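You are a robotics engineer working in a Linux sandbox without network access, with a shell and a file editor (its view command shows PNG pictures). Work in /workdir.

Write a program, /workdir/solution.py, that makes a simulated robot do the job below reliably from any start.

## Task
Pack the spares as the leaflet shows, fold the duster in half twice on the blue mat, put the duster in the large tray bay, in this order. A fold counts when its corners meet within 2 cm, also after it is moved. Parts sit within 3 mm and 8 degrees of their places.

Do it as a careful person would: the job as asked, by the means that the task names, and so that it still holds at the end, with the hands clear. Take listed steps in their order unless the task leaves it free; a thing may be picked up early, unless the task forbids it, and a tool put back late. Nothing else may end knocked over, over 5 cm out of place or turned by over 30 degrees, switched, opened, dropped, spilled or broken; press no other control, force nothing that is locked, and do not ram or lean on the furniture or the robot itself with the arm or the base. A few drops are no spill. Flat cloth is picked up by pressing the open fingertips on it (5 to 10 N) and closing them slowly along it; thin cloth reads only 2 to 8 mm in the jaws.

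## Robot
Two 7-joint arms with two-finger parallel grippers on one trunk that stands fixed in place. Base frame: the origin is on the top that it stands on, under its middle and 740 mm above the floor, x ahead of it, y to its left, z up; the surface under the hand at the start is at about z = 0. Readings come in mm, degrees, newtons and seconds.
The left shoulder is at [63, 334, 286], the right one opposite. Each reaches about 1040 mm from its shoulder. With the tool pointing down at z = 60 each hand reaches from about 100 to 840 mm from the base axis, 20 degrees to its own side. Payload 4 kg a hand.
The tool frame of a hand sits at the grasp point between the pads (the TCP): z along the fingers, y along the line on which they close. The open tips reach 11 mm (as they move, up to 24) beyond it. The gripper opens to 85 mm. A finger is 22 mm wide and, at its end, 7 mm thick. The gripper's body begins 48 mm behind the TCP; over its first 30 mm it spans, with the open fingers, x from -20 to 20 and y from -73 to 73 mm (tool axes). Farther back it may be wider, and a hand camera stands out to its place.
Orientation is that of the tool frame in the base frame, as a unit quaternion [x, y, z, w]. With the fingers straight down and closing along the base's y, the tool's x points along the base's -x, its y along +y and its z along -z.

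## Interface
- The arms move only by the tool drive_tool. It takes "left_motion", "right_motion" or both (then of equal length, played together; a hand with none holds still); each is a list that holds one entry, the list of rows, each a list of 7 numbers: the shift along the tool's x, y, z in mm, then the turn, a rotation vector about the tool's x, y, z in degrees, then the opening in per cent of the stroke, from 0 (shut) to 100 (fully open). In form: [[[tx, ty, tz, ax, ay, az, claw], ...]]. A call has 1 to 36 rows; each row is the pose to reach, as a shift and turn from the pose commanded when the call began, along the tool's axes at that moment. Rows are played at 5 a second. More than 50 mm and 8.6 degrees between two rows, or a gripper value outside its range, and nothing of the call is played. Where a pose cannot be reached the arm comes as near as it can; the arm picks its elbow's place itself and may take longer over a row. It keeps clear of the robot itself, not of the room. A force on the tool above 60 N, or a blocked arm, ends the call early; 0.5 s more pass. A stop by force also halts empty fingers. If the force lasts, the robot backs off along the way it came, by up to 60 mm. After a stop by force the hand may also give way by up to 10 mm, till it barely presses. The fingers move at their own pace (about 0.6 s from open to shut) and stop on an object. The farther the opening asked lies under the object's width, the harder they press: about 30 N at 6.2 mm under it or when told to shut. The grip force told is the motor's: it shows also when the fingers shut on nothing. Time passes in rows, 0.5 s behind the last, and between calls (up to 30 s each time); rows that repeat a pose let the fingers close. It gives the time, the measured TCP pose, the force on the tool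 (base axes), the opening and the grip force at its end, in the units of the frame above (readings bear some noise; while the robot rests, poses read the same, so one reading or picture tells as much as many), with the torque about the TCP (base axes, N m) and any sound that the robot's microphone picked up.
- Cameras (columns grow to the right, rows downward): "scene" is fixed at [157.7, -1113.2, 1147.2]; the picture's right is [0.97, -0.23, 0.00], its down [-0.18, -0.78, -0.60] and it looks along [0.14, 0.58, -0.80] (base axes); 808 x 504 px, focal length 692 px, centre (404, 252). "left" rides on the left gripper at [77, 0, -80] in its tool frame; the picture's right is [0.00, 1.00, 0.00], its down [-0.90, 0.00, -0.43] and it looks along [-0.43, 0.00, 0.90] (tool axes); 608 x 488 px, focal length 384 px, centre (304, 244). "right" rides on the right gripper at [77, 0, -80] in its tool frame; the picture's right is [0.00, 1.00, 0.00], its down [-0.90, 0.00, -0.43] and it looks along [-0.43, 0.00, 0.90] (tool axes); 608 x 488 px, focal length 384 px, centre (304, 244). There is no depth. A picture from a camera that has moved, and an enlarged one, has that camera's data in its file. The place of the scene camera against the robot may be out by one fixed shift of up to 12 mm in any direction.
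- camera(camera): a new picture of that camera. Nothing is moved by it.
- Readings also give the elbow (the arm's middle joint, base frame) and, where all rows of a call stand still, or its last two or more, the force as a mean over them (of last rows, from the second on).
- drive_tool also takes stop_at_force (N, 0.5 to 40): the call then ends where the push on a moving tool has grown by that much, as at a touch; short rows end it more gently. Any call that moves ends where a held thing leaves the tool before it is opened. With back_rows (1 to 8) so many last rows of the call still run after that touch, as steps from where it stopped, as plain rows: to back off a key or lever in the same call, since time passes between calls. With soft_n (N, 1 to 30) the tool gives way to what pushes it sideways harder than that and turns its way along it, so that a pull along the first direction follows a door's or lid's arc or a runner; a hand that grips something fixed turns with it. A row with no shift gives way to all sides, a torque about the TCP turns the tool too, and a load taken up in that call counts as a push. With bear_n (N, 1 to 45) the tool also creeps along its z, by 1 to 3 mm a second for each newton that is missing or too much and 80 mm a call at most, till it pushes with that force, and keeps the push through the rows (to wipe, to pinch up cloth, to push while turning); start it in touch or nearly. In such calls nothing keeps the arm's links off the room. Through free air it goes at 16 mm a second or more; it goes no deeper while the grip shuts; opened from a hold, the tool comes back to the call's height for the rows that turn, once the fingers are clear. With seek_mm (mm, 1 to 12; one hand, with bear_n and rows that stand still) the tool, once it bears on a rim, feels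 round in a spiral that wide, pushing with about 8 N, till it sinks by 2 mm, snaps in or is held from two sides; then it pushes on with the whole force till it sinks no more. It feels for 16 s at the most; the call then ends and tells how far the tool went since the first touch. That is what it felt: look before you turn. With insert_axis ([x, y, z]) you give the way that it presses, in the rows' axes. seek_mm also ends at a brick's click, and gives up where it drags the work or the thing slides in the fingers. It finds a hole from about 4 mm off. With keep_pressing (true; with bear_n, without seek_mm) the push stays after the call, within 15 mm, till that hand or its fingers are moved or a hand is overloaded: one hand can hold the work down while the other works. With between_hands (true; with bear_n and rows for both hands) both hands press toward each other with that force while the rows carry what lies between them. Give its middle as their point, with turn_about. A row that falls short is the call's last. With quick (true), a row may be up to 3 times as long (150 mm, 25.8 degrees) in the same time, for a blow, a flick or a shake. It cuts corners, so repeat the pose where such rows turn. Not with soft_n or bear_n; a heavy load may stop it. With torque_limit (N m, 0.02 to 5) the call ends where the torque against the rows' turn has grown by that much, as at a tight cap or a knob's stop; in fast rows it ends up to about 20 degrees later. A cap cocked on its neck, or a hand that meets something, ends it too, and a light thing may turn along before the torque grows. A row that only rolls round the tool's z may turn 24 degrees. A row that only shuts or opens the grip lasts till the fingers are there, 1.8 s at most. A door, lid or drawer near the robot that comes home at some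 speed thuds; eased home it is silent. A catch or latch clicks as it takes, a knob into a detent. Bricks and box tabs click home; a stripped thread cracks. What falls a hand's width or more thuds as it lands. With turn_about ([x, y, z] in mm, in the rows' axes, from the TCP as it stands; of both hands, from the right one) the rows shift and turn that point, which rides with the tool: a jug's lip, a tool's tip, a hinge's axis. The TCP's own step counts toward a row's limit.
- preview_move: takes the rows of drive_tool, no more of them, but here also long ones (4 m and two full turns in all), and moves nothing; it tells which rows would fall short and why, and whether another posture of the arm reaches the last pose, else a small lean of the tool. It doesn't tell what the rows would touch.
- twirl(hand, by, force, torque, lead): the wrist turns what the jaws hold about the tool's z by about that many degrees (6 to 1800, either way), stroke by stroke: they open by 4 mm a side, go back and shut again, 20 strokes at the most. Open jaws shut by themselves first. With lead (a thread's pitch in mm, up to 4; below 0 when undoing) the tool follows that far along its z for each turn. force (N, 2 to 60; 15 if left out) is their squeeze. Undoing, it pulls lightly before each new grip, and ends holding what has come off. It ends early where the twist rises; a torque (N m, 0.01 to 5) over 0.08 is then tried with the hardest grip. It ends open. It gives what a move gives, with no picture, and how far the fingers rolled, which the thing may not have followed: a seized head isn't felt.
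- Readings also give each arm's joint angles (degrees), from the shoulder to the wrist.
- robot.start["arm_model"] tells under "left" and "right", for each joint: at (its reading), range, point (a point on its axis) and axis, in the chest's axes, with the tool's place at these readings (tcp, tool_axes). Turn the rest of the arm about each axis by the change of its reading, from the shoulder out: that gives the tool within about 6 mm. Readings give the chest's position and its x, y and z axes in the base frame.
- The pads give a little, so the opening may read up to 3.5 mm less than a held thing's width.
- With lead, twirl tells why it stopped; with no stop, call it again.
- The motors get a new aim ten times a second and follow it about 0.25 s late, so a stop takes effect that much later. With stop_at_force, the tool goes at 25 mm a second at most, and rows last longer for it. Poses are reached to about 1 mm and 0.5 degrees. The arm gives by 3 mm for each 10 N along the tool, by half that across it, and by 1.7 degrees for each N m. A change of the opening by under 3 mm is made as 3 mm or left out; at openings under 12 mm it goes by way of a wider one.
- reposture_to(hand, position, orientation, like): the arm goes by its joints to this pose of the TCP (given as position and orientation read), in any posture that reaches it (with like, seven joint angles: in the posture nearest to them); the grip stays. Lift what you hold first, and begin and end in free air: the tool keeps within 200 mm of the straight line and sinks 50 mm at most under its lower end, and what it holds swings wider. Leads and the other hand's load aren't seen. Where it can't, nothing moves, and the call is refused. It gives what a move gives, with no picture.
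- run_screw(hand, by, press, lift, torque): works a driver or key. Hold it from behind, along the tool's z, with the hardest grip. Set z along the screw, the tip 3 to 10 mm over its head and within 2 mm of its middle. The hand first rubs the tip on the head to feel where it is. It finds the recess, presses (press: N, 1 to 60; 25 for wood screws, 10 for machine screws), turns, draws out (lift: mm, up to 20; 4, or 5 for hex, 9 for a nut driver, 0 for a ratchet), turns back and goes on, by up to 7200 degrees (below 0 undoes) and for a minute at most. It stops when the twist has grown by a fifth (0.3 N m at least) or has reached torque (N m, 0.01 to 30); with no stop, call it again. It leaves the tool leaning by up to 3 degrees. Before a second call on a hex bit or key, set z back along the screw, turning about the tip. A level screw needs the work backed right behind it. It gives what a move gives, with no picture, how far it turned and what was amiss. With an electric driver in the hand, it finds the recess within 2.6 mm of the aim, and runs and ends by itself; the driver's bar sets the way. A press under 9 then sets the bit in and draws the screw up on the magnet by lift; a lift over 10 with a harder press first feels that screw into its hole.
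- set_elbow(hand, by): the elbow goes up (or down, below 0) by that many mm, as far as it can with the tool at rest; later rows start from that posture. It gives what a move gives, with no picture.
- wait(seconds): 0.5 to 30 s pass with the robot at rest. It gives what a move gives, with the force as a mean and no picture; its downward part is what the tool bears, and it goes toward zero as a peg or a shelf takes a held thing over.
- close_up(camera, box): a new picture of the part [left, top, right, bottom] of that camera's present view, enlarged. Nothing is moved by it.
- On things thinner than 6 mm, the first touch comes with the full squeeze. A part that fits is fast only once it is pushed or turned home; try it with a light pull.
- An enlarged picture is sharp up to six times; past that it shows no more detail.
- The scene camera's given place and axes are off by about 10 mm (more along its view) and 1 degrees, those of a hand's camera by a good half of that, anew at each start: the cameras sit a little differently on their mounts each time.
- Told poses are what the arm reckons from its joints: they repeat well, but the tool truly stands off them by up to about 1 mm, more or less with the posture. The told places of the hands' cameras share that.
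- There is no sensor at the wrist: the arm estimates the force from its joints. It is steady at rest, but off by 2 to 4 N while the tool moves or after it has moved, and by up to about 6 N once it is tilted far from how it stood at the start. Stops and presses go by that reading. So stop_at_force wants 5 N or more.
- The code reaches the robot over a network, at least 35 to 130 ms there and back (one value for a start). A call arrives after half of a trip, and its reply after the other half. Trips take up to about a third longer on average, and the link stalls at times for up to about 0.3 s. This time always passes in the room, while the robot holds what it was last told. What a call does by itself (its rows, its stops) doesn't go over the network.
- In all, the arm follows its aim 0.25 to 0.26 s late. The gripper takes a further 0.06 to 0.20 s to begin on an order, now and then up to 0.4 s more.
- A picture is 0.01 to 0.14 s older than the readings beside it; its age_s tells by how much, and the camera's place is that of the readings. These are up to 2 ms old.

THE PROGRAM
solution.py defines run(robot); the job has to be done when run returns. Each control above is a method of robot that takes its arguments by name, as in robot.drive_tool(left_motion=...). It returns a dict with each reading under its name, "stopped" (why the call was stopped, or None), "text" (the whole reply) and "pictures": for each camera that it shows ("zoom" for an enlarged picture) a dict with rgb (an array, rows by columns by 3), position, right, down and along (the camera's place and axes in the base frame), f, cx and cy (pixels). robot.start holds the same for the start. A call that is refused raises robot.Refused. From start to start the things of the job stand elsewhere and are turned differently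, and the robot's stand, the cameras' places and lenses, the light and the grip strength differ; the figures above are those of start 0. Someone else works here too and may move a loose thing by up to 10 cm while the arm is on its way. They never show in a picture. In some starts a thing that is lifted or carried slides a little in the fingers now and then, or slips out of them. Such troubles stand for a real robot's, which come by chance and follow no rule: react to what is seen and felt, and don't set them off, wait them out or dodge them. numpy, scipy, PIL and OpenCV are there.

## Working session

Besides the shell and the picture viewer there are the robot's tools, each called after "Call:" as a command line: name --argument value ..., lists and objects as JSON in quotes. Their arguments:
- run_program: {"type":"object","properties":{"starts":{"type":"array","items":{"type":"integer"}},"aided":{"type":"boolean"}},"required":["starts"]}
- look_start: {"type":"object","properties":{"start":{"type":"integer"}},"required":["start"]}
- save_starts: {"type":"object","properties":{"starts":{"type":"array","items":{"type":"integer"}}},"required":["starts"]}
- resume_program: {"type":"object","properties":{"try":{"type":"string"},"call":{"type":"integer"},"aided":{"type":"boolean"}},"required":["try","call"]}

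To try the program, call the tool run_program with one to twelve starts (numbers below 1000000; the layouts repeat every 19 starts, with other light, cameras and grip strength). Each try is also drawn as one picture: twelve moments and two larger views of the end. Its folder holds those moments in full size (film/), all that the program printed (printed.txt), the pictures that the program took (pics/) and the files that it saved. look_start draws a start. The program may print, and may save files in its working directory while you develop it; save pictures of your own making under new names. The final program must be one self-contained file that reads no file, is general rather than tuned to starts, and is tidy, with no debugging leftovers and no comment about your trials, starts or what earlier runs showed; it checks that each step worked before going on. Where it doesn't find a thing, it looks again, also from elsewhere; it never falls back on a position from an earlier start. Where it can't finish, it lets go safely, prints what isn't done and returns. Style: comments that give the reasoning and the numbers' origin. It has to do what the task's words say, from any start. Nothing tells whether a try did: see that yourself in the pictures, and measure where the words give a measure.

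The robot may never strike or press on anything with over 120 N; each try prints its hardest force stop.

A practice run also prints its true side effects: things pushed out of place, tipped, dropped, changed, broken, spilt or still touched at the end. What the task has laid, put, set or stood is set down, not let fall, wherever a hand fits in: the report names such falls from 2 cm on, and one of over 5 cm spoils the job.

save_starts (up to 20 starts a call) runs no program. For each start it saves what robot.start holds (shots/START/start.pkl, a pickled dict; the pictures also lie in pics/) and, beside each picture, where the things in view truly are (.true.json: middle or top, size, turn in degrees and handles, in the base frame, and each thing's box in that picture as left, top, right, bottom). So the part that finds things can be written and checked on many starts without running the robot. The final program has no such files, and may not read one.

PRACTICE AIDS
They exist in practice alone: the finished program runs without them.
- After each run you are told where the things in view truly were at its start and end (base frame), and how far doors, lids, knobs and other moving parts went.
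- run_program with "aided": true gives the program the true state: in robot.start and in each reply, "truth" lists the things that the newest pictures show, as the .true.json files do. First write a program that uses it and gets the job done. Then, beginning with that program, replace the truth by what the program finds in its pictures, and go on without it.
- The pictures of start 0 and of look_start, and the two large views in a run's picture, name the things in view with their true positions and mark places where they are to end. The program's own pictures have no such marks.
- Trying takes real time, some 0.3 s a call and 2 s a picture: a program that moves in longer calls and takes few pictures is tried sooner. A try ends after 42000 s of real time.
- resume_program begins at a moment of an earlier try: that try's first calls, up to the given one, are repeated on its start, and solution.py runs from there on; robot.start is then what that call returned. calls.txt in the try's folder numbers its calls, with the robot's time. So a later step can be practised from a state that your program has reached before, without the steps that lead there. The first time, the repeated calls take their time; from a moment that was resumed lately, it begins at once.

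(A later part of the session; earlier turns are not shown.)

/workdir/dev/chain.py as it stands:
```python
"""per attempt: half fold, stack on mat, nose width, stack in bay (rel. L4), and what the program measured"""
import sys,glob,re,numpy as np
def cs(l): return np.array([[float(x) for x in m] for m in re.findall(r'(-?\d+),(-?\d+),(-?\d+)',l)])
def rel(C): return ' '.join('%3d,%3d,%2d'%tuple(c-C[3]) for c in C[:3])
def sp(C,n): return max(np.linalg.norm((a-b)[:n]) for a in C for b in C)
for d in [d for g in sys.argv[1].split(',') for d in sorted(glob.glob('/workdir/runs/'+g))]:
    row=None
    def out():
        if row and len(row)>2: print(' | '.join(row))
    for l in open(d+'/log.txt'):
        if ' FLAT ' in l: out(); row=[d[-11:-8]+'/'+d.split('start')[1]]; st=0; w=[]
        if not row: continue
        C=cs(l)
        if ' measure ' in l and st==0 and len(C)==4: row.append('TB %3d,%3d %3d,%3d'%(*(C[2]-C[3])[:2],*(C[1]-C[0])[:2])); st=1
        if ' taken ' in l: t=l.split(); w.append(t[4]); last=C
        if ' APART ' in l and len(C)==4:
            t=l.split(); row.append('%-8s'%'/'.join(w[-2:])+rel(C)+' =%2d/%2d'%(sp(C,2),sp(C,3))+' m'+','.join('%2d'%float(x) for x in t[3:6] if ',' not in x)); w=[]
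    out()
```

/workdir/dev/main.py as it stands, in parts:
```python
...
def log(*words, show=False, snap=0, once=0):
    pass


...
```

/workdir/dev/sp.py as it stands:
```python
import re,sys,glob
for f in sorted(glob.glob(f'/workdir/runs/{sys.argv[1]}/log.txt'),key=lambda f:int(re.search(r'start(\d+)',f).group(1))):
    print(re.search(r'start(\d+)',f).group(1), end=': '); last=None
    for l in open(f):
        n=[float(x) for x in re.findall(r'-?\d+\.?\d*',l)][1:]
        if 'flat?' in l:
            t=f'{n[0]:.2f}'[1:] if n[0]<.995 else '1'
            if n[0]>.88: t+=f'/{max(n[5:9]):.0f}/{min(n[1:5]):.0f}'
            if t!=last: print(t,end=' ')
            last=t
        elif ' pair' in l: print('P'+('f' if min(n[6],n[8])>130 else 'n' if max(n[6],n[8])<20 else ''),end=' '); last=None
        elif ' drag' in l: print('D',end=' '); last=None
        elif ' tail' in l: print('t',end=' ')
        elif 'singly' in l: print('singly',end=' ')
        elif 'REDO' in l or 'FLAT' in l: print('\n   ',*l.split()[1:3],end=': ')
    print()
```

```bash
cd /workdir; python dev/chain.py '199_*'; for s in 56 58 59 61 62 64 65 66 67; do echo "=== $s"; sed -n '/FLAT/,$p' runs/199_start$s/log.txt | grep -E 'FLAT|HALF|evened|taken|turned|drawn|APART|felt|!!|gate|opened' | cut -c1-150; done
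```

```text
199/56 | TB  12, -1 -12, 14 | 2.7      -5, -5,10  -5,  4,10  -9, -2, 0 = 9/12 m 1, 7 | 6.2       5, -1, 8   7,  7, 8  -2,  3, 1 = 9/12 m 8,12,-21
199/58 | TB   7, -8   2,  1 | 3.5      -7,  1,20 -11,  8, 6  -3, -2, 0 =13/21 m 6,15 | 11.6     -1,  1,20  -6,  8, 5   0, -3, 1 =12/20 m 6, 8,-24
199/59 | TB  36, 30  17, -3 | 3.3      20, 26,28 -13,  8,19  -1, 29, 8 =37/43 m23,26 | 7.9      13, 11,23 -14, 28,13   1, 29, 6 =31/33 m32,31,-20
199/61 | TB  -1, -1   2,  6 | 6.3      -4, -1,12  -7,  4, 5  -2,  1, 1 = 8/12 m 3, 5 | 4.8       9, -1,12  -2,  2, 7   2,  1, 3 =11/15 m 9,11,-19
199/62 | TB   0,  0   1,  5 | 2.8     -10,  0, 9 -13,  6, 0   2,  4, 1 =15/15 m 8,16 | 7.5       2,  5, 9 -13,  2, 1   3,  2, 1 =16/17 m14,15,-20
199/64 | TB -11, -2 -24, 17 | 3.5      -2, 21,18  -4, 32, 6  11, 27, 1 =32/32 m 5,13 | 6.1      -5, 25, 8 -20, 30, 5   5, 26, 1 =36/36 m15,15,-12
199/65 | TB  11,  5   7, 12 | 3.6       0, -1,17  -6, 10, 9  -8,  3, 8 =12/17 m 2,11 | 4.5      12,  0,18  -4,  9,11  -5,  2, 9 =18/21 m18,19,-24
199/66 | TB  -8, 12 -11,  3 | 6.4     -12, 13,16 -17, 11,10 -12, 14,-2 =20/23 m 1, 7 | 4.8       1, 21, 9 -12, 17,10 -10, 17,-1 =21/23 m13,11,-15
199/67 | TB  15,  7  35,-32 | 7.1     -14,  3, 5   3,  0, 3  -5, -2, 1 =17/17 m 7,12 | 7.7      -6, -2, 7  15,  1, 1   3,  0, 2 =21/22 m 7,10,-12
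=== 56
[107]  FLAT 256 154,-72,4 152,206,1 -84,209,6 -120,-59,13 |379
[127]  HALF [ 10.6 -15.7  -6.2   5.3]
[134]   taken 61 12.29 2.7 132,133,4 135,153,42 -87,158,8 -99,159,4 |238
[140]   turned 35 -41,139,19 -96,155,26 -94,157,6 -99,159,4 |63
[155]   drawn [-8.9  2.2] -104,154,14 -104,163,14 -108,157,4 -99,159,4 |12
[157]  APART left 1.3 7.94 -104,154,14 -104,163,14 -108,157,4 -99,159,4 |12
[158]   !! left F [-1.7  1.6 14.9]
[159]   !! left F [-1.9  0.8 14.2]
[160]   !! left F [-1.8  2.6 14.4]
[163]   felt [-94.9 152.1] [4.2 4.3 3.9] -105,154,12 -104,163,12 -109,157,4 -99,159,4 |11
[173]   taken 77 0 6.2 -100,154,14 -97,162,15 -107,158,4 -97,159,4 |15
[176]   gate 4.7 118,35,14 120,42,14 115,39,4 121,35,4 |12
[180]   opened 293,4,14 295,11,14 286,7,6 288,4,5 |13
[188]  APART right 8.62 12.93 -21.67 292,4,13 294,12,13 285,8,6 287,5,5 |13
=== 58
[173]  FLAT 412 129,-55,11 145,211,5 -112,230,9 -140,-35,12 |376
[193]  HALF [-11.7   0.  -16.7   3.1]
[198]   evened 1 [-7.3 -0.7] 171,138,6 169,142,20 -98,144,20 -100,156,6 |271
[206]  HALF [ 3.1 -1.9 -9.   5.3]
[213]   taken 61 17.03 3.5 143,107,11 144,137,35 -98,144,20 -100,156,6 |247
[219]   turned 35 -96,146,36 -110,158,18 -102,152,4 -100,156,4 |33
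[229]  APART left 6.43 15.33 -107,157,24 -111,164,10 -103,154,4 -100,156,4 |21
[235]   felt [-94.  152.1] [4.2 4.  3.5] -107,159,23 -111,164,7 -103,155,5 -100,156,4 |20
[245]   taken 77 0 11.6 -104,157,23 -110,163,7 -103,153,4 -100,156,4 |20
[248]   gate 6.7 113,31,16 119,36,5 122,22,4 126,23,4 |19
[252]   opened 295,-3,25 289,4,10 296,-6,6 296,-4,5 |20
[260]  APART right 6.62 8.19 -24.73 293,-4,25 288,3,10 294,-8,6 294,-5,5 |20
=== 59
[132]  FLAT 297 166,-46,10 171,199,1 -78,214,20 -98,-57,10 |372
[152]  HALF [-26.9   0.  -38.5 -33.9]
[157]   evened 1 [-18.   -1.8] 164,155,4 166,169,9 -92,170,21 -109,142,4 |277
[165]  HALF [-15.1   0.  -21.6 -28.9]
[170]   evened 1 [-10.3  -1. ] 164,155,4 155,181,9 -102,167,21 -109,142,4 |273
[176]  HALF [-5.9  0.  -8.5 -0.1]
[183]   taken 61 22.75 3.3 116,148,12 124,145,14 -101,166,21 -109,142,4 |234
[189]   turned 35 -112,140,38 -137,134,15 -115,165,13 -109,142,4 |38
[204]   drawn [24.7 27.8] -102,158,35 -130,147,21 -112,169,12 -109,142,4 |35
[211]   drawn [13.7  7.9] -89,168,32 -122,150,23 -110,171,12 -109,142,4 |43
[213]  APART left 23.68 26.43 -89,168,32 -122,150,23 -110,171,12 -109,142,4 |43
[214]   !! left F [ 1.4  1.2 14.7]
[216]   !! left F [-1.5  1.9 14.3]
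[219]   felt [-101.5  164.8] [3.3 3.9 4. ] -92,164,20 -119,168,16 -112,172,8 -109,142,4 |32
[229]   taken 77 0 7.9 -96,161,19 -124,168,17 -114,171,8 -110,143,4 |32
[232]   gate 7.6 132,36,32 121,51,4 149,51,7 139,24,4 |33
[236]   opened 304,-6,29 275,7,20 291,12,11 290,-17,5 |33
[244]  APART right 32.3 31.5 -20.81 301,-6,28 274,11,18 289,12,11 288,-17,5 |33
=== 61
[104]  FLAT 240 158,-72,9 152,203,3 -125,182,4 -105,-81,11 |384
[124]  HALF [0. 0. 0. 0.]
[131]   taken 61 19 6.3 137,129,21 122,160,38 -108,157,15 -107,158,4 |246
[137]   turned 35 -105,136,22 -106,162,17 -107,159,13 -107,158,4 |28
[152]   drawn [-10.    5.5] -112,157,16 -115,162,9 -110,159,5 -108,158,4 |13
[154]  APART left 3.6 5.4 -112,157,16 -115,162,9 -110,159,5 -108,158,4 |13
[160]   felt [-104.6  156.6] [4.  3.9 3.6] -112,157,16 -115,162,9 -110,159,5 -108,158,4 |13
[170]   taken 77 0 4.8 -109,152,15 -115,160,9 -110,160,6 -108,158,4 |13
[173]   gate 4.8 119,30,11 110,34,5 115,31,6 115,30,4 |12
[177]   opened 296,1,17 285,4,12 289,3,8 287,2,5 |15
[185]  APART right 9.89 11.59 -19.26 296,1,17 285,4,12 289,3,8 287,2,5 |15
=== 62
[103]  FLAT 235 151,-58,9 161,210,6 -101,215,11 -112,-55,4 |380
[123]  HALF [6.  0.  8.6 8.5]
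[128]   evened 0 [ 6.4 -0.3] 180,145,4 185,149,15 -88,156,22 -90,152,13 |276
[134]  HALF [-2.7  0.  -3.9 -4.2]
[141]   taken 61 20.7 2.8 138,135,4 117,152,48 -88,156,22 -90,152,13 |229
[147]   turned 35 -106,153,14 -106,160,6 -92,159,7 -94,155,6 |17
[162]   drawn [ 2.4 -6.1] -104,155,13 -107,161,4 -92,159,5 -94,155,4 |15
[164]  APART left 8.17 16.79 -104,155,13 -107,161,4 -92,159,5 -94,155,4 |15
[170]   felt [-92.1 148.3] [3.8 4.1 3.3] -106,156,12 -107,161,4 -92,159,5 -94,155,4 |16
[180]   taken 77 0 7.5 -107,149,16 -113,160,4 -96,159,5 -97,155,4 |19
[183]   gate 6.5 137,36,11 126,40,4 141,33,5 139,30,4 |17
[187]   opened 296,-2,15 280,-5,8 296,-5,7 293,-7,6 |17
[195]  APART right 14.64 15.32 -20.35 294,-2,15 279,-5,7 295,-5,7 292,-7,6 |18
=== 64
[109]  FLAT 249 167,-85,4 147,188,4 -107,188,15 -103,-82,18 |386
[129]  HALF [ 47.1 -19.7  33.    0. ]
[134]   evened 0 [21.4 -2.1] 178,139,6 176,144,6 -84,181,13 -95,158,4 |274
[140]  HALF [ 4.5 -8.   3.2  0. ]
[147]   taken 61 16.16 3.5 142,132,15 149,137,31 -84,181,13 -95,158,4 |246
[154]   turned 20 -95,169,23 -100,186,12 -84,184,6 -95,158,4 |30
[169]   drawn [ 6.6 13.9] -97,179,22 -99,190,10 -84,185,5 -95,158,4 |33
[171]  APART left 5 13.46 -97,179,22 -99,190,10 -84,185,5 -95,158,4 |33
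[177]   felt [-83.2 175.7] [3.5 3.5 3.4] -97,184,14 -105,192,6 -84,185,5 -95,158,4 |36
[187]   taken 77 0 6.1 -94,184,13 -105,192,6 -83,184,4 -94,157,4 |37
[190]   gate 5.5 128,36,7 115,43,4 137,33,8 130,6,4 |40
[194]   opened 297,8,14 282,13,10 308,10,6 303,-16,5 |36
[202]  APART right 15.75 15.03 -12.68 298,9,13 283,14,10 308,10,6 303,-16,5 |36
=== 65
[104]  FLAT 252 160,-77,9 167,191,4 -103,187,18 -105,-86,13 |388
[124]  HALF [-10.9   0.  -15.6  -5.8]
[129]   evened 1 [-7.1 -0.7] 164,140,4 167,156,4 -100,156,24 -108,153,4 |274
[135]  HALF [ -7.4   0.  -10.6  -3.2]
[142]   taken 61 23.67 3.6 128,134,16 132,152,32 -100,156,24 -108,153,4 |241
[148]   turned 35 -83,142,27 -100,155,18 -105,156,20 -108,153,4 |35
[163]   drawn [-12.7  10.4] -101,152,22 -108,164,13 -111,157,13 -108,153,4 |19
[170]   drawn [-9.   1.9] -108,152,21 -114,163,13 -116,156,12 -108,153,4 |17
[172]  APART left 2.7 11.83 -108,152,21 -114,163,13 -116,156,12 -108,153,4 |17
[178]   felt [-100.1  151.7] [3.9 3.9 3.7] -106,153,23 -114,163,14 -116,156,12 -108,153,4 |19
[189]   taken 77 0 4.5 -106,149,22 -118,162,14 -121,154,12 -109,153,4 |20
[192]   gate 4.5 131,37,17 125,50,11 122,43,8 128,39,4 |16
[196]   opened 298,-2,23 281,8,16 279,1,14 283,-2,5 |23
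[204]  APART right 18.29 19.64 -24.06 298,-1,23 282,8,16 281,1,14 286,-1,5 |22
=== 66
[132]  FLAT 300 152,-81,8 136,193,4 -126,190,3 -110,-65,4 |388
[152]  HALF [ 8.9 -1.   6.3  0. ]
[159]   taken 61 13.37 6.4 147,113,9 122,137,32 -106,157,11 -97,145,14 |257
[165]   turned 35 -91,153,30 -99,154,29 -105,159,13 -96,145,12 |23
[180]   drawn [-12.6  -0.9] -102,160,23 -107,157,19 -107,159,7 -95,146,8 |21
[187]   drawn [-7.4  0. ] -107,158,23 -112,156,17 -107,159,5 -95,145,7 |24
[189]  APART left 1.01 7.97 -107,158,23 -112,156,17 -107,159,5 -95,145,7 |24
[195]   felt [-98.5 156.8] [4.  4.4 4.1] -109,158,20 -113,157,15 -108,159,4 -95,145,6 |24
[205]   taken 77 0 4.8 -99,157,17 -109,158,15 -105,160,5 -92,146,6 |22
[208]   gate 4.8 123,33,18 117,33,9 125,34,4 130,15,9 |22
[212]   opened 303,3,17 289,0,17 291,0,6 301,-17,7 |23
[220]  APART right 13.92 11.73 -15.7 302,4,16 289,0,17 291,0,6 301,-17,7 |23
=== 67
[84]  FLAT 186 164,-68,12 182,193,4 -93,193,4 -79,-77,4 |375
[104]  HALF [-32.3  31.8 -15.7  -6.8]
[109]   evened 1 [-22.7  -2.3] 145,166,4 162,156,9 -115,152,8 -112,154,6 |277
[115]  HALF [-14.1  10.7   4.    2.5]
[120]   evened 1 [-4.9  2.8] 145,166,4 160,158,12 -117,152,7 -112,154,6 |277
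[126]  HALF [-12.1   9.    6.5   2.2]
[133]   taken 61 26.65 7.1 106,153,5 84,155,30 -117,152,7 -112,154,6 |223
[140]   turned 20 -117,145,21 -102,150,8 -117,152,7 -112,154,6 |21
[150]  APART left 7.72 12.02 -126,157,9 -109,154,7 -117,152,5 -112,154,4 |17
[156]   felt [-116.2  153.1] [3.4 4.  4.5] -125,159,12 -110,154,6 -117,152,5 -112,154,4 |17
[166]   taken 77 0 7.7 -117,160,13 -104,155,8 -115,152,7 -112,154,5 |15
[169]   gate 7.1 134,30,9 151,26,19 141,26,6 139,25,5 |20
[173]   opened 301,-1,14 322,4,8 310,1,9 308,1,7 |22
[181]  APART right 7.46 10.37 -12.85 301,-1,14 322,2,8 310,1,9 307,1,7 |22
```

```bash
cd /workdir; python dev/sp.py '199_*' | cut -c1-330; grep -h "   press" runs/199_start5[68]/log.txt runs/199_start6[12]/log.txt
```

```text
56: .23 D t .43 P .46 .79 P .79 .98/10/252 .99/8/253 
    FLAT 256: 
57: .22 D t .39 Pf .43 .44 P .45 .75 P .75 .96/11/256 Pf .96/11/256 .86 P .86 .94/12/258 
    REDO 457: 
58: .22 D t .45 P .47 .98/21/262 .99/20/260 .97/18/256 .95/15/248 .94/15/247 P .94/15/247 .82 P .82 .99/24/270 1/11/269 1/6/269 
    FLAT 412: 
59: .23 D t .45 P .48 .49 P .49 .99/5/261 P .99/5/261 .95/9/261 .97/10/263 .97/6/261 
    FLAT 297: 
    REDO 543: 
60: .22 D .21 D t .30 Pf .30 .64 P .64 .86 Pf .86 .90/6/231 Pf .90/6/231 .87 Pn .87 .93/16/243 .90/38/249 .90/50/238 Pf .90/50/238 singly t 
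    REDO 512: 
61: .23 D t .45 P .48 .76 P .76 .99/5/258 .99/5/256 
    FLAT 240: 
62: .22 D t .44 P .48 .78 P .78 .94/13/257 .97/7/257 
    FLAT 235: 
    REDO 420: 
63: .23 D t .44 D t singly .29 P .29 .53 P .52 .51 P .50 .71 P .71 .98/16/252 
    REDO 472: 
64: .22 D t .45 P .49 .88 Pn .88 .95/12/253 .96/5/253 .98/5/257 
    FLAT 249: 
    REDO 447: 
65: .22 D t .40 P .45 .74 P .74 .95/3/256 .97/4/263 
    FLAT 252: 
    REDO 460: 
66: .21 D t .21 D t .47 P .48 .79 Pn .79 .96/8/259 .97/8/258 
    FLAT 300: 
    REDO 504: 
67: .22 D t .45 P .51 .97/9/256 .97/7/254 
    FLAT 186: 
[158]    press 26.8 [-1.7  1.6 14.9] 181.16 [0. 0. 0.]
[159]    press 31 [-1.9  0.8 14.2] 181.16 [0. 0. 0.]
[160]    press 31.1 [-1.8  2.6 14.4] 181.16 [0. 0. 0.]
[161]    press 30.7 [-1.1  0.2 11.5] 181.16 [0. 0. 0.]
[230]    press 27 [ 0.1  3.5 11.2] 177.17 [0. 0. 0.]
[231]    press 31.2 [-0.9  2.6  8.7] 177.17 [0. 0. 0.]
[232]    press 31 [ 0.3  2.3 10. ] 177.17 [0. 0. 0.]
[233]    press 30.5 [ 0.1  3.5 10.4] 177.17 [0. 0. 0.]
[155]    press 27.1 [-0.7 -0.2  9.6] 179.99 [0. 0. 0.]
[156]    press 31.1 [-0.8  0.3  8.8] 179.99 [0. 0. 0.]
[157]    press 31 [-2.  -0.2 10. ] 179.99 [0. 0. 0.]
[158]    press 30.7 [-1.5  1.9 10.2] 179.99 [0. 0. 0.]
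[165]    press 26.9 [-0.9  1.3 11.9] 179.72 [0. 0. 0.]
[166]    press 30.7 [-0.1  2.2 12.2] 179.72 [0. 0. 0.]
[167]    press 31 [-0.1  1.5 13.4] 179.72 [0. 0. 0.]
[168]    press 30.2 [-2.2  3.1 12.5] 179.72 [0. 0. 0.]
```

```bash
cd /workdir; grep -n "def knead" -A22 dev/src_ctx13/g_fold.py; for f in $(grep -l knead runs/1[5-7]*/log.txt); do echo $f; grep -B1 -h knead $f | cut -c1-130; done | head -70
```

```text
482:    def knead(self, corner, along, across):
483-        """The grip leaves the top hem standing up. Arch it the other way between the pressed fingers, and back."""
484-        arms, yaw = self.arms, 150 + wrap(bearing(along) - 60, 180)
485-
486-        def pose(gap, z):
487-            return Pose.of_tips(at_height(corner, MAT_TOP + 4 * LAYER + z) - 11 * across + (62 - gap / 2) * along, yaw, 0 * UP, gap)
488-        gaps = [54, *range(54, 16, -4), 16]
489-        arms.go(left=pose(54, 60))
490-        arms.go(8.0, left=[pose(54, z) for z in (16, 6, 1, -2)])
491-        arms.play({"left": [pose(gap, -2) for gap in gaps + gaps[::-1]] + [pose(54, 6), pose(54, 40)]})
492-        arms.lift(110, "left")
493-
494-    def match_corners(self, quad, goal):
495-        """Draw the turned half until its corner lies on `goal`."""
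496-        along, across = unit(quad[0] - quad[1]), unit(quad[1] - quad[2])
497-        for _ in range(3):
498-            top = self.corner("left", quad, 1)[0]
499-            if not 6 < np.linalg.norm((goal - top)[:2]) < 45:
500-                break
501-            self.draw(top + 22 * along - 16 * across, at_height(goal - top, 0), 4)
502-        if P["knead"]:
503-            self.knead(top, along, across)
504-            log("  kneaded", snap=1)
runs/155_start5/log.txt
[198]   state arched -59,159,7 -85,161,13 -95,161,8 -105,154,10 |46
[202]   state kneaded -85,159,17 -101,158,10 -100,159,9 -106,155,9 |23
--
[212]   state arched -48,160,6 -69,161,21 -75,161,6 -104,154,13 |57
[216]   state kneaded -81,160,11 -102,157,9 -99,159,8 -106,155,9 |25
runs/157_start5/log.txt
[219]   corner 1 [-104.4  159.5] [-103.1  172.2] -103,158,9 -104,170,7 -102,160,6 -105,156,5 |14
[224]   kneaded -100,159,12 -102,170,4 -103,158,6 -106,155,5 |15
runs/158_start0/log.txt
[205]   corner 1 [-108.3  154.7] [-126.2  148.7] -108,159,18 -125,153,16 -111,160,4 -105,135,6 |29
[210]   kneaded -103,159,13 -121,156,15 -112,161,4 -105,135,6 |28
runs/158_start11/log.txt
[305]   !! left F [-0.3  3.7 11.9]
[308]   kneaded -99,163,10 -121,161,16 -122,159,5 -107,161,5 |24
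runs/158_start13/log.txt
[276]   corner 1 [-93.5 141.1] [-124.4  128.4] -94,135,26 -105,141,7 -125,128,4 -108,150,12 |39
[281]   kneaded -91,135,20 -91,144,7 -106,136,6 -108,150,12 |24
runs/158_start2/log.txt
[217]   corner 1 [-100.7  154.3] [-123.9  151.1] -103,159,19 -113,155,12 -126,154,6 -107,157,4 |27
[222]   kneaded -98,162,13 -104,157,9 -118,157,6 -107,157,4 |21
runs/158_start6/log.txt
[203]   corner 1 [-111.1  158.7] [-126.3  153.7] -109,160,8 -125,156,4 -98,164,6 -110,158,6 |28
[208]   kneaded -106,161,10 -118,160,4 -99,163,6 -110,158,4 |20
runs/158_start7/log.txt
[286]   corner 1 [-94.1 157.6] [-104.   162.7] -95,157,18 -104,159,10 -106,163,9 -103,159,7 |16
[291]   kneaded -91,158,14 -102,158,11 -103,163,10 -103,159,8 |14
runs/158_start8/log.txt
[195]   corner 1 [-99.3 147.4] [-110.5  147.5] -100,155,16 -112,152,12 -106,158,14 -106,156,10 |13
[200]   kneaded -94,157,12 -105,155,11 -100,165,14 -106,156,10 |12
```

```bash
cd /workdir; cat > dev/base2.py <<'E'
import sys,glob,re,numpy as np
np.set_printoptions(precision=0,suppress=True,linewidth=200)
def cs(l): return np.array([[float(x) for x in m] for m in re.findall(r'(-?\d+),(-?\d+),(-?\d+)',l)])
def arr(l): return [np.array([float(x) for x in g.split()]) for g in re.findall(r'\[([^\]]*)\]',l)[1:]]
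R=[]
for d in [d for g in sys.argv[1].split(',') for d in sorted(glob.glob('/workdir/runs/'+g))]:
    turned=False
    for l in open(d+'/log.txt'):
        if ' FLAT ' in l: turned=False
        if 'corner 1' in l and not turned: q,t,o=arr(l)
        if ' HALF ' in l: lack=arr(l)[0][2:]
        if ' turned ' in l: turned=1
        if 'corner 1' in l and turned==1:
            turned=2; C=cs(l); m=(C[2]+C[3])[:2]/2
            print(d[-11:],'quad',q-m,'base',t+lack/2-m,'L3-L4',(C[2]-C[3])); R.append((*(q-m),*(t+lack/2-m)))
        if 'corner 1' in l and turned:
            C=cs(l); _,t2,o2=arr(l); print('        top err',t2-C[0,:2],'z',C[0,2],' nearest layer',np.linalg.norm(C[:,:2]-t2,axis=1).argmin()+1) if len(sys.argv)>2 else 0
R=np.array(R); np.set_printoptions(precision=1); print(np.median(R,0),R.std(0))
E
python dev/base2.py '198_*,199_*' v
```

```text
198_start44 quad [2. 4.] base [4. 0.] L3-L4 [-4.  2.  1.]
        top err [2. 0.] z 14.0  nearest layer 2
        top err [ 3. -0.] z 14.0  nearest layer 2
        top err [-6. -7.] z 21.0  nearest layer 2
198_start45 quad [-4.  4.] base [1. 2.] L3-L4 [-5.  4.  1.]
        top err [0. 0.] z 19.0  nearest layer 1
        top err [1. 1.] z 18.0  nearest layer 1
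        top err [1. 0.] z 18.0  nearest layer 1
        top err [ 0. -4.] z 20.0  nearest layer 1
198_start46 quad [-8.  7.] base [0. 2.] L3-L4 [-3.  2.  1.]
        top err [-3. -2.] z 16.0  nearest layer 3
        top err [-4. -2.] z 15.0  nearest layer 2
        top err [-3. -1.] z 15.0  nearest layer 2
        top err [-1. -1.] z 17.0  nearest layer 1
198_start47 quad [-6.  0.] base [-4. -2.] L3-L4 [-4.  3.  1.]
        top err [-2. -3.] z 14.0  nearest layer 1
        top err [-2. -2.] z 15.0  nearest layer 1
        top err [-2. -3.] z 15.0  nearest layer 1
198_start48 quad [-3.  1.] base [ 5. -2.] L3-L4 [-6. -2.  7.]
        top err [10.  1.] z 11.0  nearest layer 1
        top err [ 6. -2.] z 15.0  nearest layer 4
        top err [ 6. -1.] z 15.0  nearest layer 3
        top err [-0. -3.] z 21.0  nearest layer 3
198_start49 quad [-2.  7.] base [-0. -3.] L3-L4 [ 1. -1.  2.]
        top err [ 1. -1.] z 7.0  nearest layer 1
        top err [ 1. -1.] z 7.0  nearest layer 1
        top err [-0.  0.] z 7.0  nearest layer 1
198_start51 quad [-3.  3.] base [-0. -0.] L3-L4 [1. 0. 2.]
        top err [ 4. -0.] z 4.0  nearest layer 1
        top err [ 0. -0.] z 4.0  nearest layer 1
        top err [-0. -1.] z 21.0  nearest layer 1
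198_start52 quad [-4.  0.] base [-2. -0.] L3-L4 [-6.  2.  2.]
        top err [-7. -5.] z 8.0  nearest layer 3
        top err [-6. -4.] z 8.0  nearest layer 3
        top err [-1. -2.] z 19.0  nearest layer 1
198_start53 quad [-6. 12.] base [-3.  3.] L3-L4 [ 8. -8.  2.]
        top err [ 23. -35.] z 6.0  nearest layer 3
        top err [ 22. -37.] z 6.0  nearest layer 3
        top err [ 17. -41.] z 6.0  nearest layer 3
        top err [ 24. -42.] z 9.0  nearest layer 1
198_start54 quad [-2.  1.] base [ 0. -1.] L3-L4 [-1.  3.  2.]
        top err [8. 0.] z 11.0  nearest layer 4
        top err [11. -1.] z 11.0  nearest layer 4
        top err [11. -0.] z 11.0  nearest layer 4
        top err [-1. -2.] z 18.0  nearest layer 1
198_start55 quad [-4.  3.] base [-1. -1.] L3-L4 [1. 0. 2.]
        top err [2. 8.] z 4.0  nearest layer 4
        top err [ 5. 10.] z 4.0  nearest layer 4
199_start56 quad [ 4. -5.] base [ 7. -7.] L3-L4 [-6.  0.  0.]
        top err [ 1. -3.] z 14.0  nearest layer 1
        top err [ 1. -3.] z 14.0  nearest layer 1
        top err [-0. -1.] z 13.0  nearest layer 1
199_start58 quad [1. 4.] base [ 7. -3.] L3-L4 [-3. -2.  0.]
        top err [0. 1.] z 24.0  nearest layer 1
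        top err [-1.  0.] z 25.0  nearest layer 1
199_start59 quad [ 1. 14.] base [11. 12.] L3-L4 [-7. 23.  8.]
        top err [-7.  2.] z 34.0  nearest layer 2
        top err [ 1. -1.] z 35.0  nearest layer 1
        top err [ 2. -1.] z 32.0  nearest layer 1
        top err [4. 6.] z 28.0  nearest layer 1
199_start61 quad [ 1. -0.] base [ 3. -2.] L3-L4 [0. 2. 4.]
        top err [ 1. -2.] z 17.0  nearest layer 1
        top err [ 1. -3.] z 16.0  nearest layer 1
        top err [-0. -3.] z 17.0  nearest layer 1
199_start62 quad [-2.  1.] base [ 1. -9.] L3-L4 [2. 4. 1.]
        top err [-2.  0.] z 13.0  nearest layer 1
        top err [-2. -0.] z 13.0  nearest layer 1
        top err [ 0. -2.] z 15.0  nearest layer 3
199_start64 quad [-4. 11.] base [6. 5.] L3-L4 [12. 26.  2.]
        top err [ 0. -2.] z 20.0  nearest layer 1
        top err [ 0. -4.] z 22.0  nearest layer 1
        top err [-1. -2.] z 13.0  nearest layer 1
199_start65 quad [3. 2.] base [ 7. -3.] L3-L4 [ 1.  3. 13.]
        top err [ 1. -4.] z 20.0  nearest layer 1
        top err [ 1. -2.] z 22.0  nearest layer 1
        top err [ 0. -3.] z 21.0  nearest layer 1
        top err [-0. -4.] z 23.0  nearest layer 1
199_start66 quad [-0.  8.] base [2. 4.] L3-L4 [-11.  14.  -1.]
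        top err [ 4. -1.] z 18.0  nearest layer 1
        top err [ 2. -3.] z 23.0  nearest layer 1
        top err [ 0. -1.] z 23.0  nearest layer 1
        top err [ 0. -2.] z 16.0  nearest layer 1
199_start67 quad [-8.  1.] base [-2. -0.] L3-L4 [-5. -2.  1.]
        top err [1. 3.] z 9.0  nearest layer 1
        top err [1. 3.] z 14.0  nearest layer 1
[-2.7  3.2  1.1 -0.5] [3.3 4.5 4.  4.3]
```

```bash
cd /workdir && wc -l dev/src/*.py && cat dev/build.sh dev/mk.sh && cat dev/harness.py && cat dev/once.py
```

```text
   118 dev/src/a_head.py
   314 dev/src/b_see.py
   187 dev/src/c_move.py
   110 dev/src/d_bench.py
   430 dev/src/e_pack.py
   172 dev/src/f_outline.py
   708 dev/src/g_fold.py
    58 dev/src/z_run.py
  2097 total
#!/bin/bash
cat /workdir/dev/src/*.py > /workdir/dev/main.py
#!/bin/bash
# mk.sh patience : solution.py = program + practice log
cd /workdir; bash dev/build.sh; cat dev/main.py dev/harness.py > solution.py; echo "PATIENCE = $1" >> solution.py; python3 -c "import solution"


# --------------------------------------------------------------------------- practice log
import pickle
_S = dict(calls=0, bench=None, truth=None, order=None, last="")
np.set_printoptions(precision=1, suppress=True, linewidth=170)


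def _corners(ordered=True):
    t, b = _S["truth"], _S["bench"]
    if not t or "own_corners" not in t or b.mat is None:
        return ""
    C = np.array(t["own_corners"])
    C = C[_S["order"]] if ordered and _S["order"] else C
    return " ".join(",".join(str(int(round(x))) for x in c) for c in np.c_[b.mat.local(C), C[:, 2]]) + f" |{max(np.linalg.norm(p - q) for p in C for q in C):.0f}"


def log(*w, show=False, snap=0, once=0):
    b = _S["bench"]
    if snap:
        if _S["truth"] and w[0].strip() in ("taken", "turned", "gate", "opened", "evened", "drawn", "felt"):
            b.robot.camera(camera="scene")
        w = (*w, _corners())
    s = " ".join(f"{x:.2f}".rstrip("0").rstrip(".") if isinstance(x, (float, np.floating)) else str(x) for x in w)
    if once and s == _S["last"]:
        return
    _S["last"] = s
    with open("log.txt", "a") as f:
        f.write(f"[{_S['calls']}] {s}\n")
    if b and b.tray is not None:
        pickle.dump(dict(mount=b.mount, white=b.white, tray=(b.tray.centre, b.tray.yaw), mat=b.mat and (b.mat.centre, b.mat.yaw)), open("bench.pkl", "wb"))


class _Counted:
    def __init__(s, r):
        s._r = r

    def __getattr__(s, k):
        a = getattr(s._r, k)
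        if not callable(a) or k == "Refused":
            return a

        def f(**y):
            _S["calls"] += 1
            r = a(**y)
            if k == "camera":
                _S["truth"] = next((t for t in r.get("truth", []) if t["name"] == "duster"), _S["truth"])
            if k == "preview_move" and "fall short" in r["text"]:
                log("  ?? cannot", r["text"][r["text"].index("fall short"):][:160].replace("\n", " "))
            if "left_joint angles" in r:
                with open("joints.txt", "a") as fj:
                    fj.write(f"{_S['calls']} " + " | ".join(" ".join(f"{x:.0f}" for x in r[h + "_position"]) + " : " + " ".join(f"{x:.0f}" for x in r[h + "_joint angles"]) for h in HANDS) + "\n")
            if k == "drive_tool":
                note = [r["stopped"][:150]] if r["stopped"] and "as was asked" not in r["stopped"] else []
                note += [f"{h} F {np.array(r[h + '_contact_force'])}" for h in HANDS if np.linalg.norm(r[h + "_contact_force"]) > 14]
                if note:
                    log("  !!", *note)
            return r
        return f


_init, _view_of, _fold_once = Bench.__init__, Folder.view_of, Folder.fold_once


def _new_init(s, robot):
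    _init(s, _Counted(robot))
    _S["bench"] = s


def _new_view_of(s, *a):
    o = _view_of(s, *a)
    log(" truth", _corners(False))
    return o


def _new_fold_once(s, quad, *a):
    if _S["truth"] and "own_corners" in _S["truth"]:
        _S["order"] = [int(np.linalg.norm(np.array(_S["truth"]["own_corners"]) - quad[k], axis=1).argmin()) for k in (3, 0, 1, 2)]
    log(" FLAT", round(s.arms.now["time_s"]), _corners())
    return _fold_once(s, quad, *a)


Bench.__init__, Folder.view_of, Folder.fold_once = _new_init, _new_view_of, _new_fold_once


# practice: with the aid, cloth only and one attempt
_run, _fold_once2, _survey, _flat = run, Folder.fold_once, Folder.survey, Folder.lies_flat


def _last(s, *a):
    global PATIENCE
    PATIENCE = 0
    return _fold_once2(s, *a)


def _short_survey(s, *a):
    if s.arms.now["time_s"] > 440:
        raise Trouble("practice limit")
    return _survey(s, *a)


def _lax_flat(s, outline, limit):
    if limit > 14:
        return _flat(s, outline, limit)
    quad = _flat(s, outline, 23)
    return quad if quad is not None and outline.misfit(quad)[0].max() < 14 else None


def run(robot):
    global PATIENCE
    if "truth" in robot.start:
        PATIENCE = 360
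        Packer.survey = Packer.pack_all = lambda s: None
        Packer.misplaced = lambda s: []
        Folder.fold_once, Folder.survey, Folder.lies_flat = _last, _short_survey, _lax_flat
    _run(robot)
```

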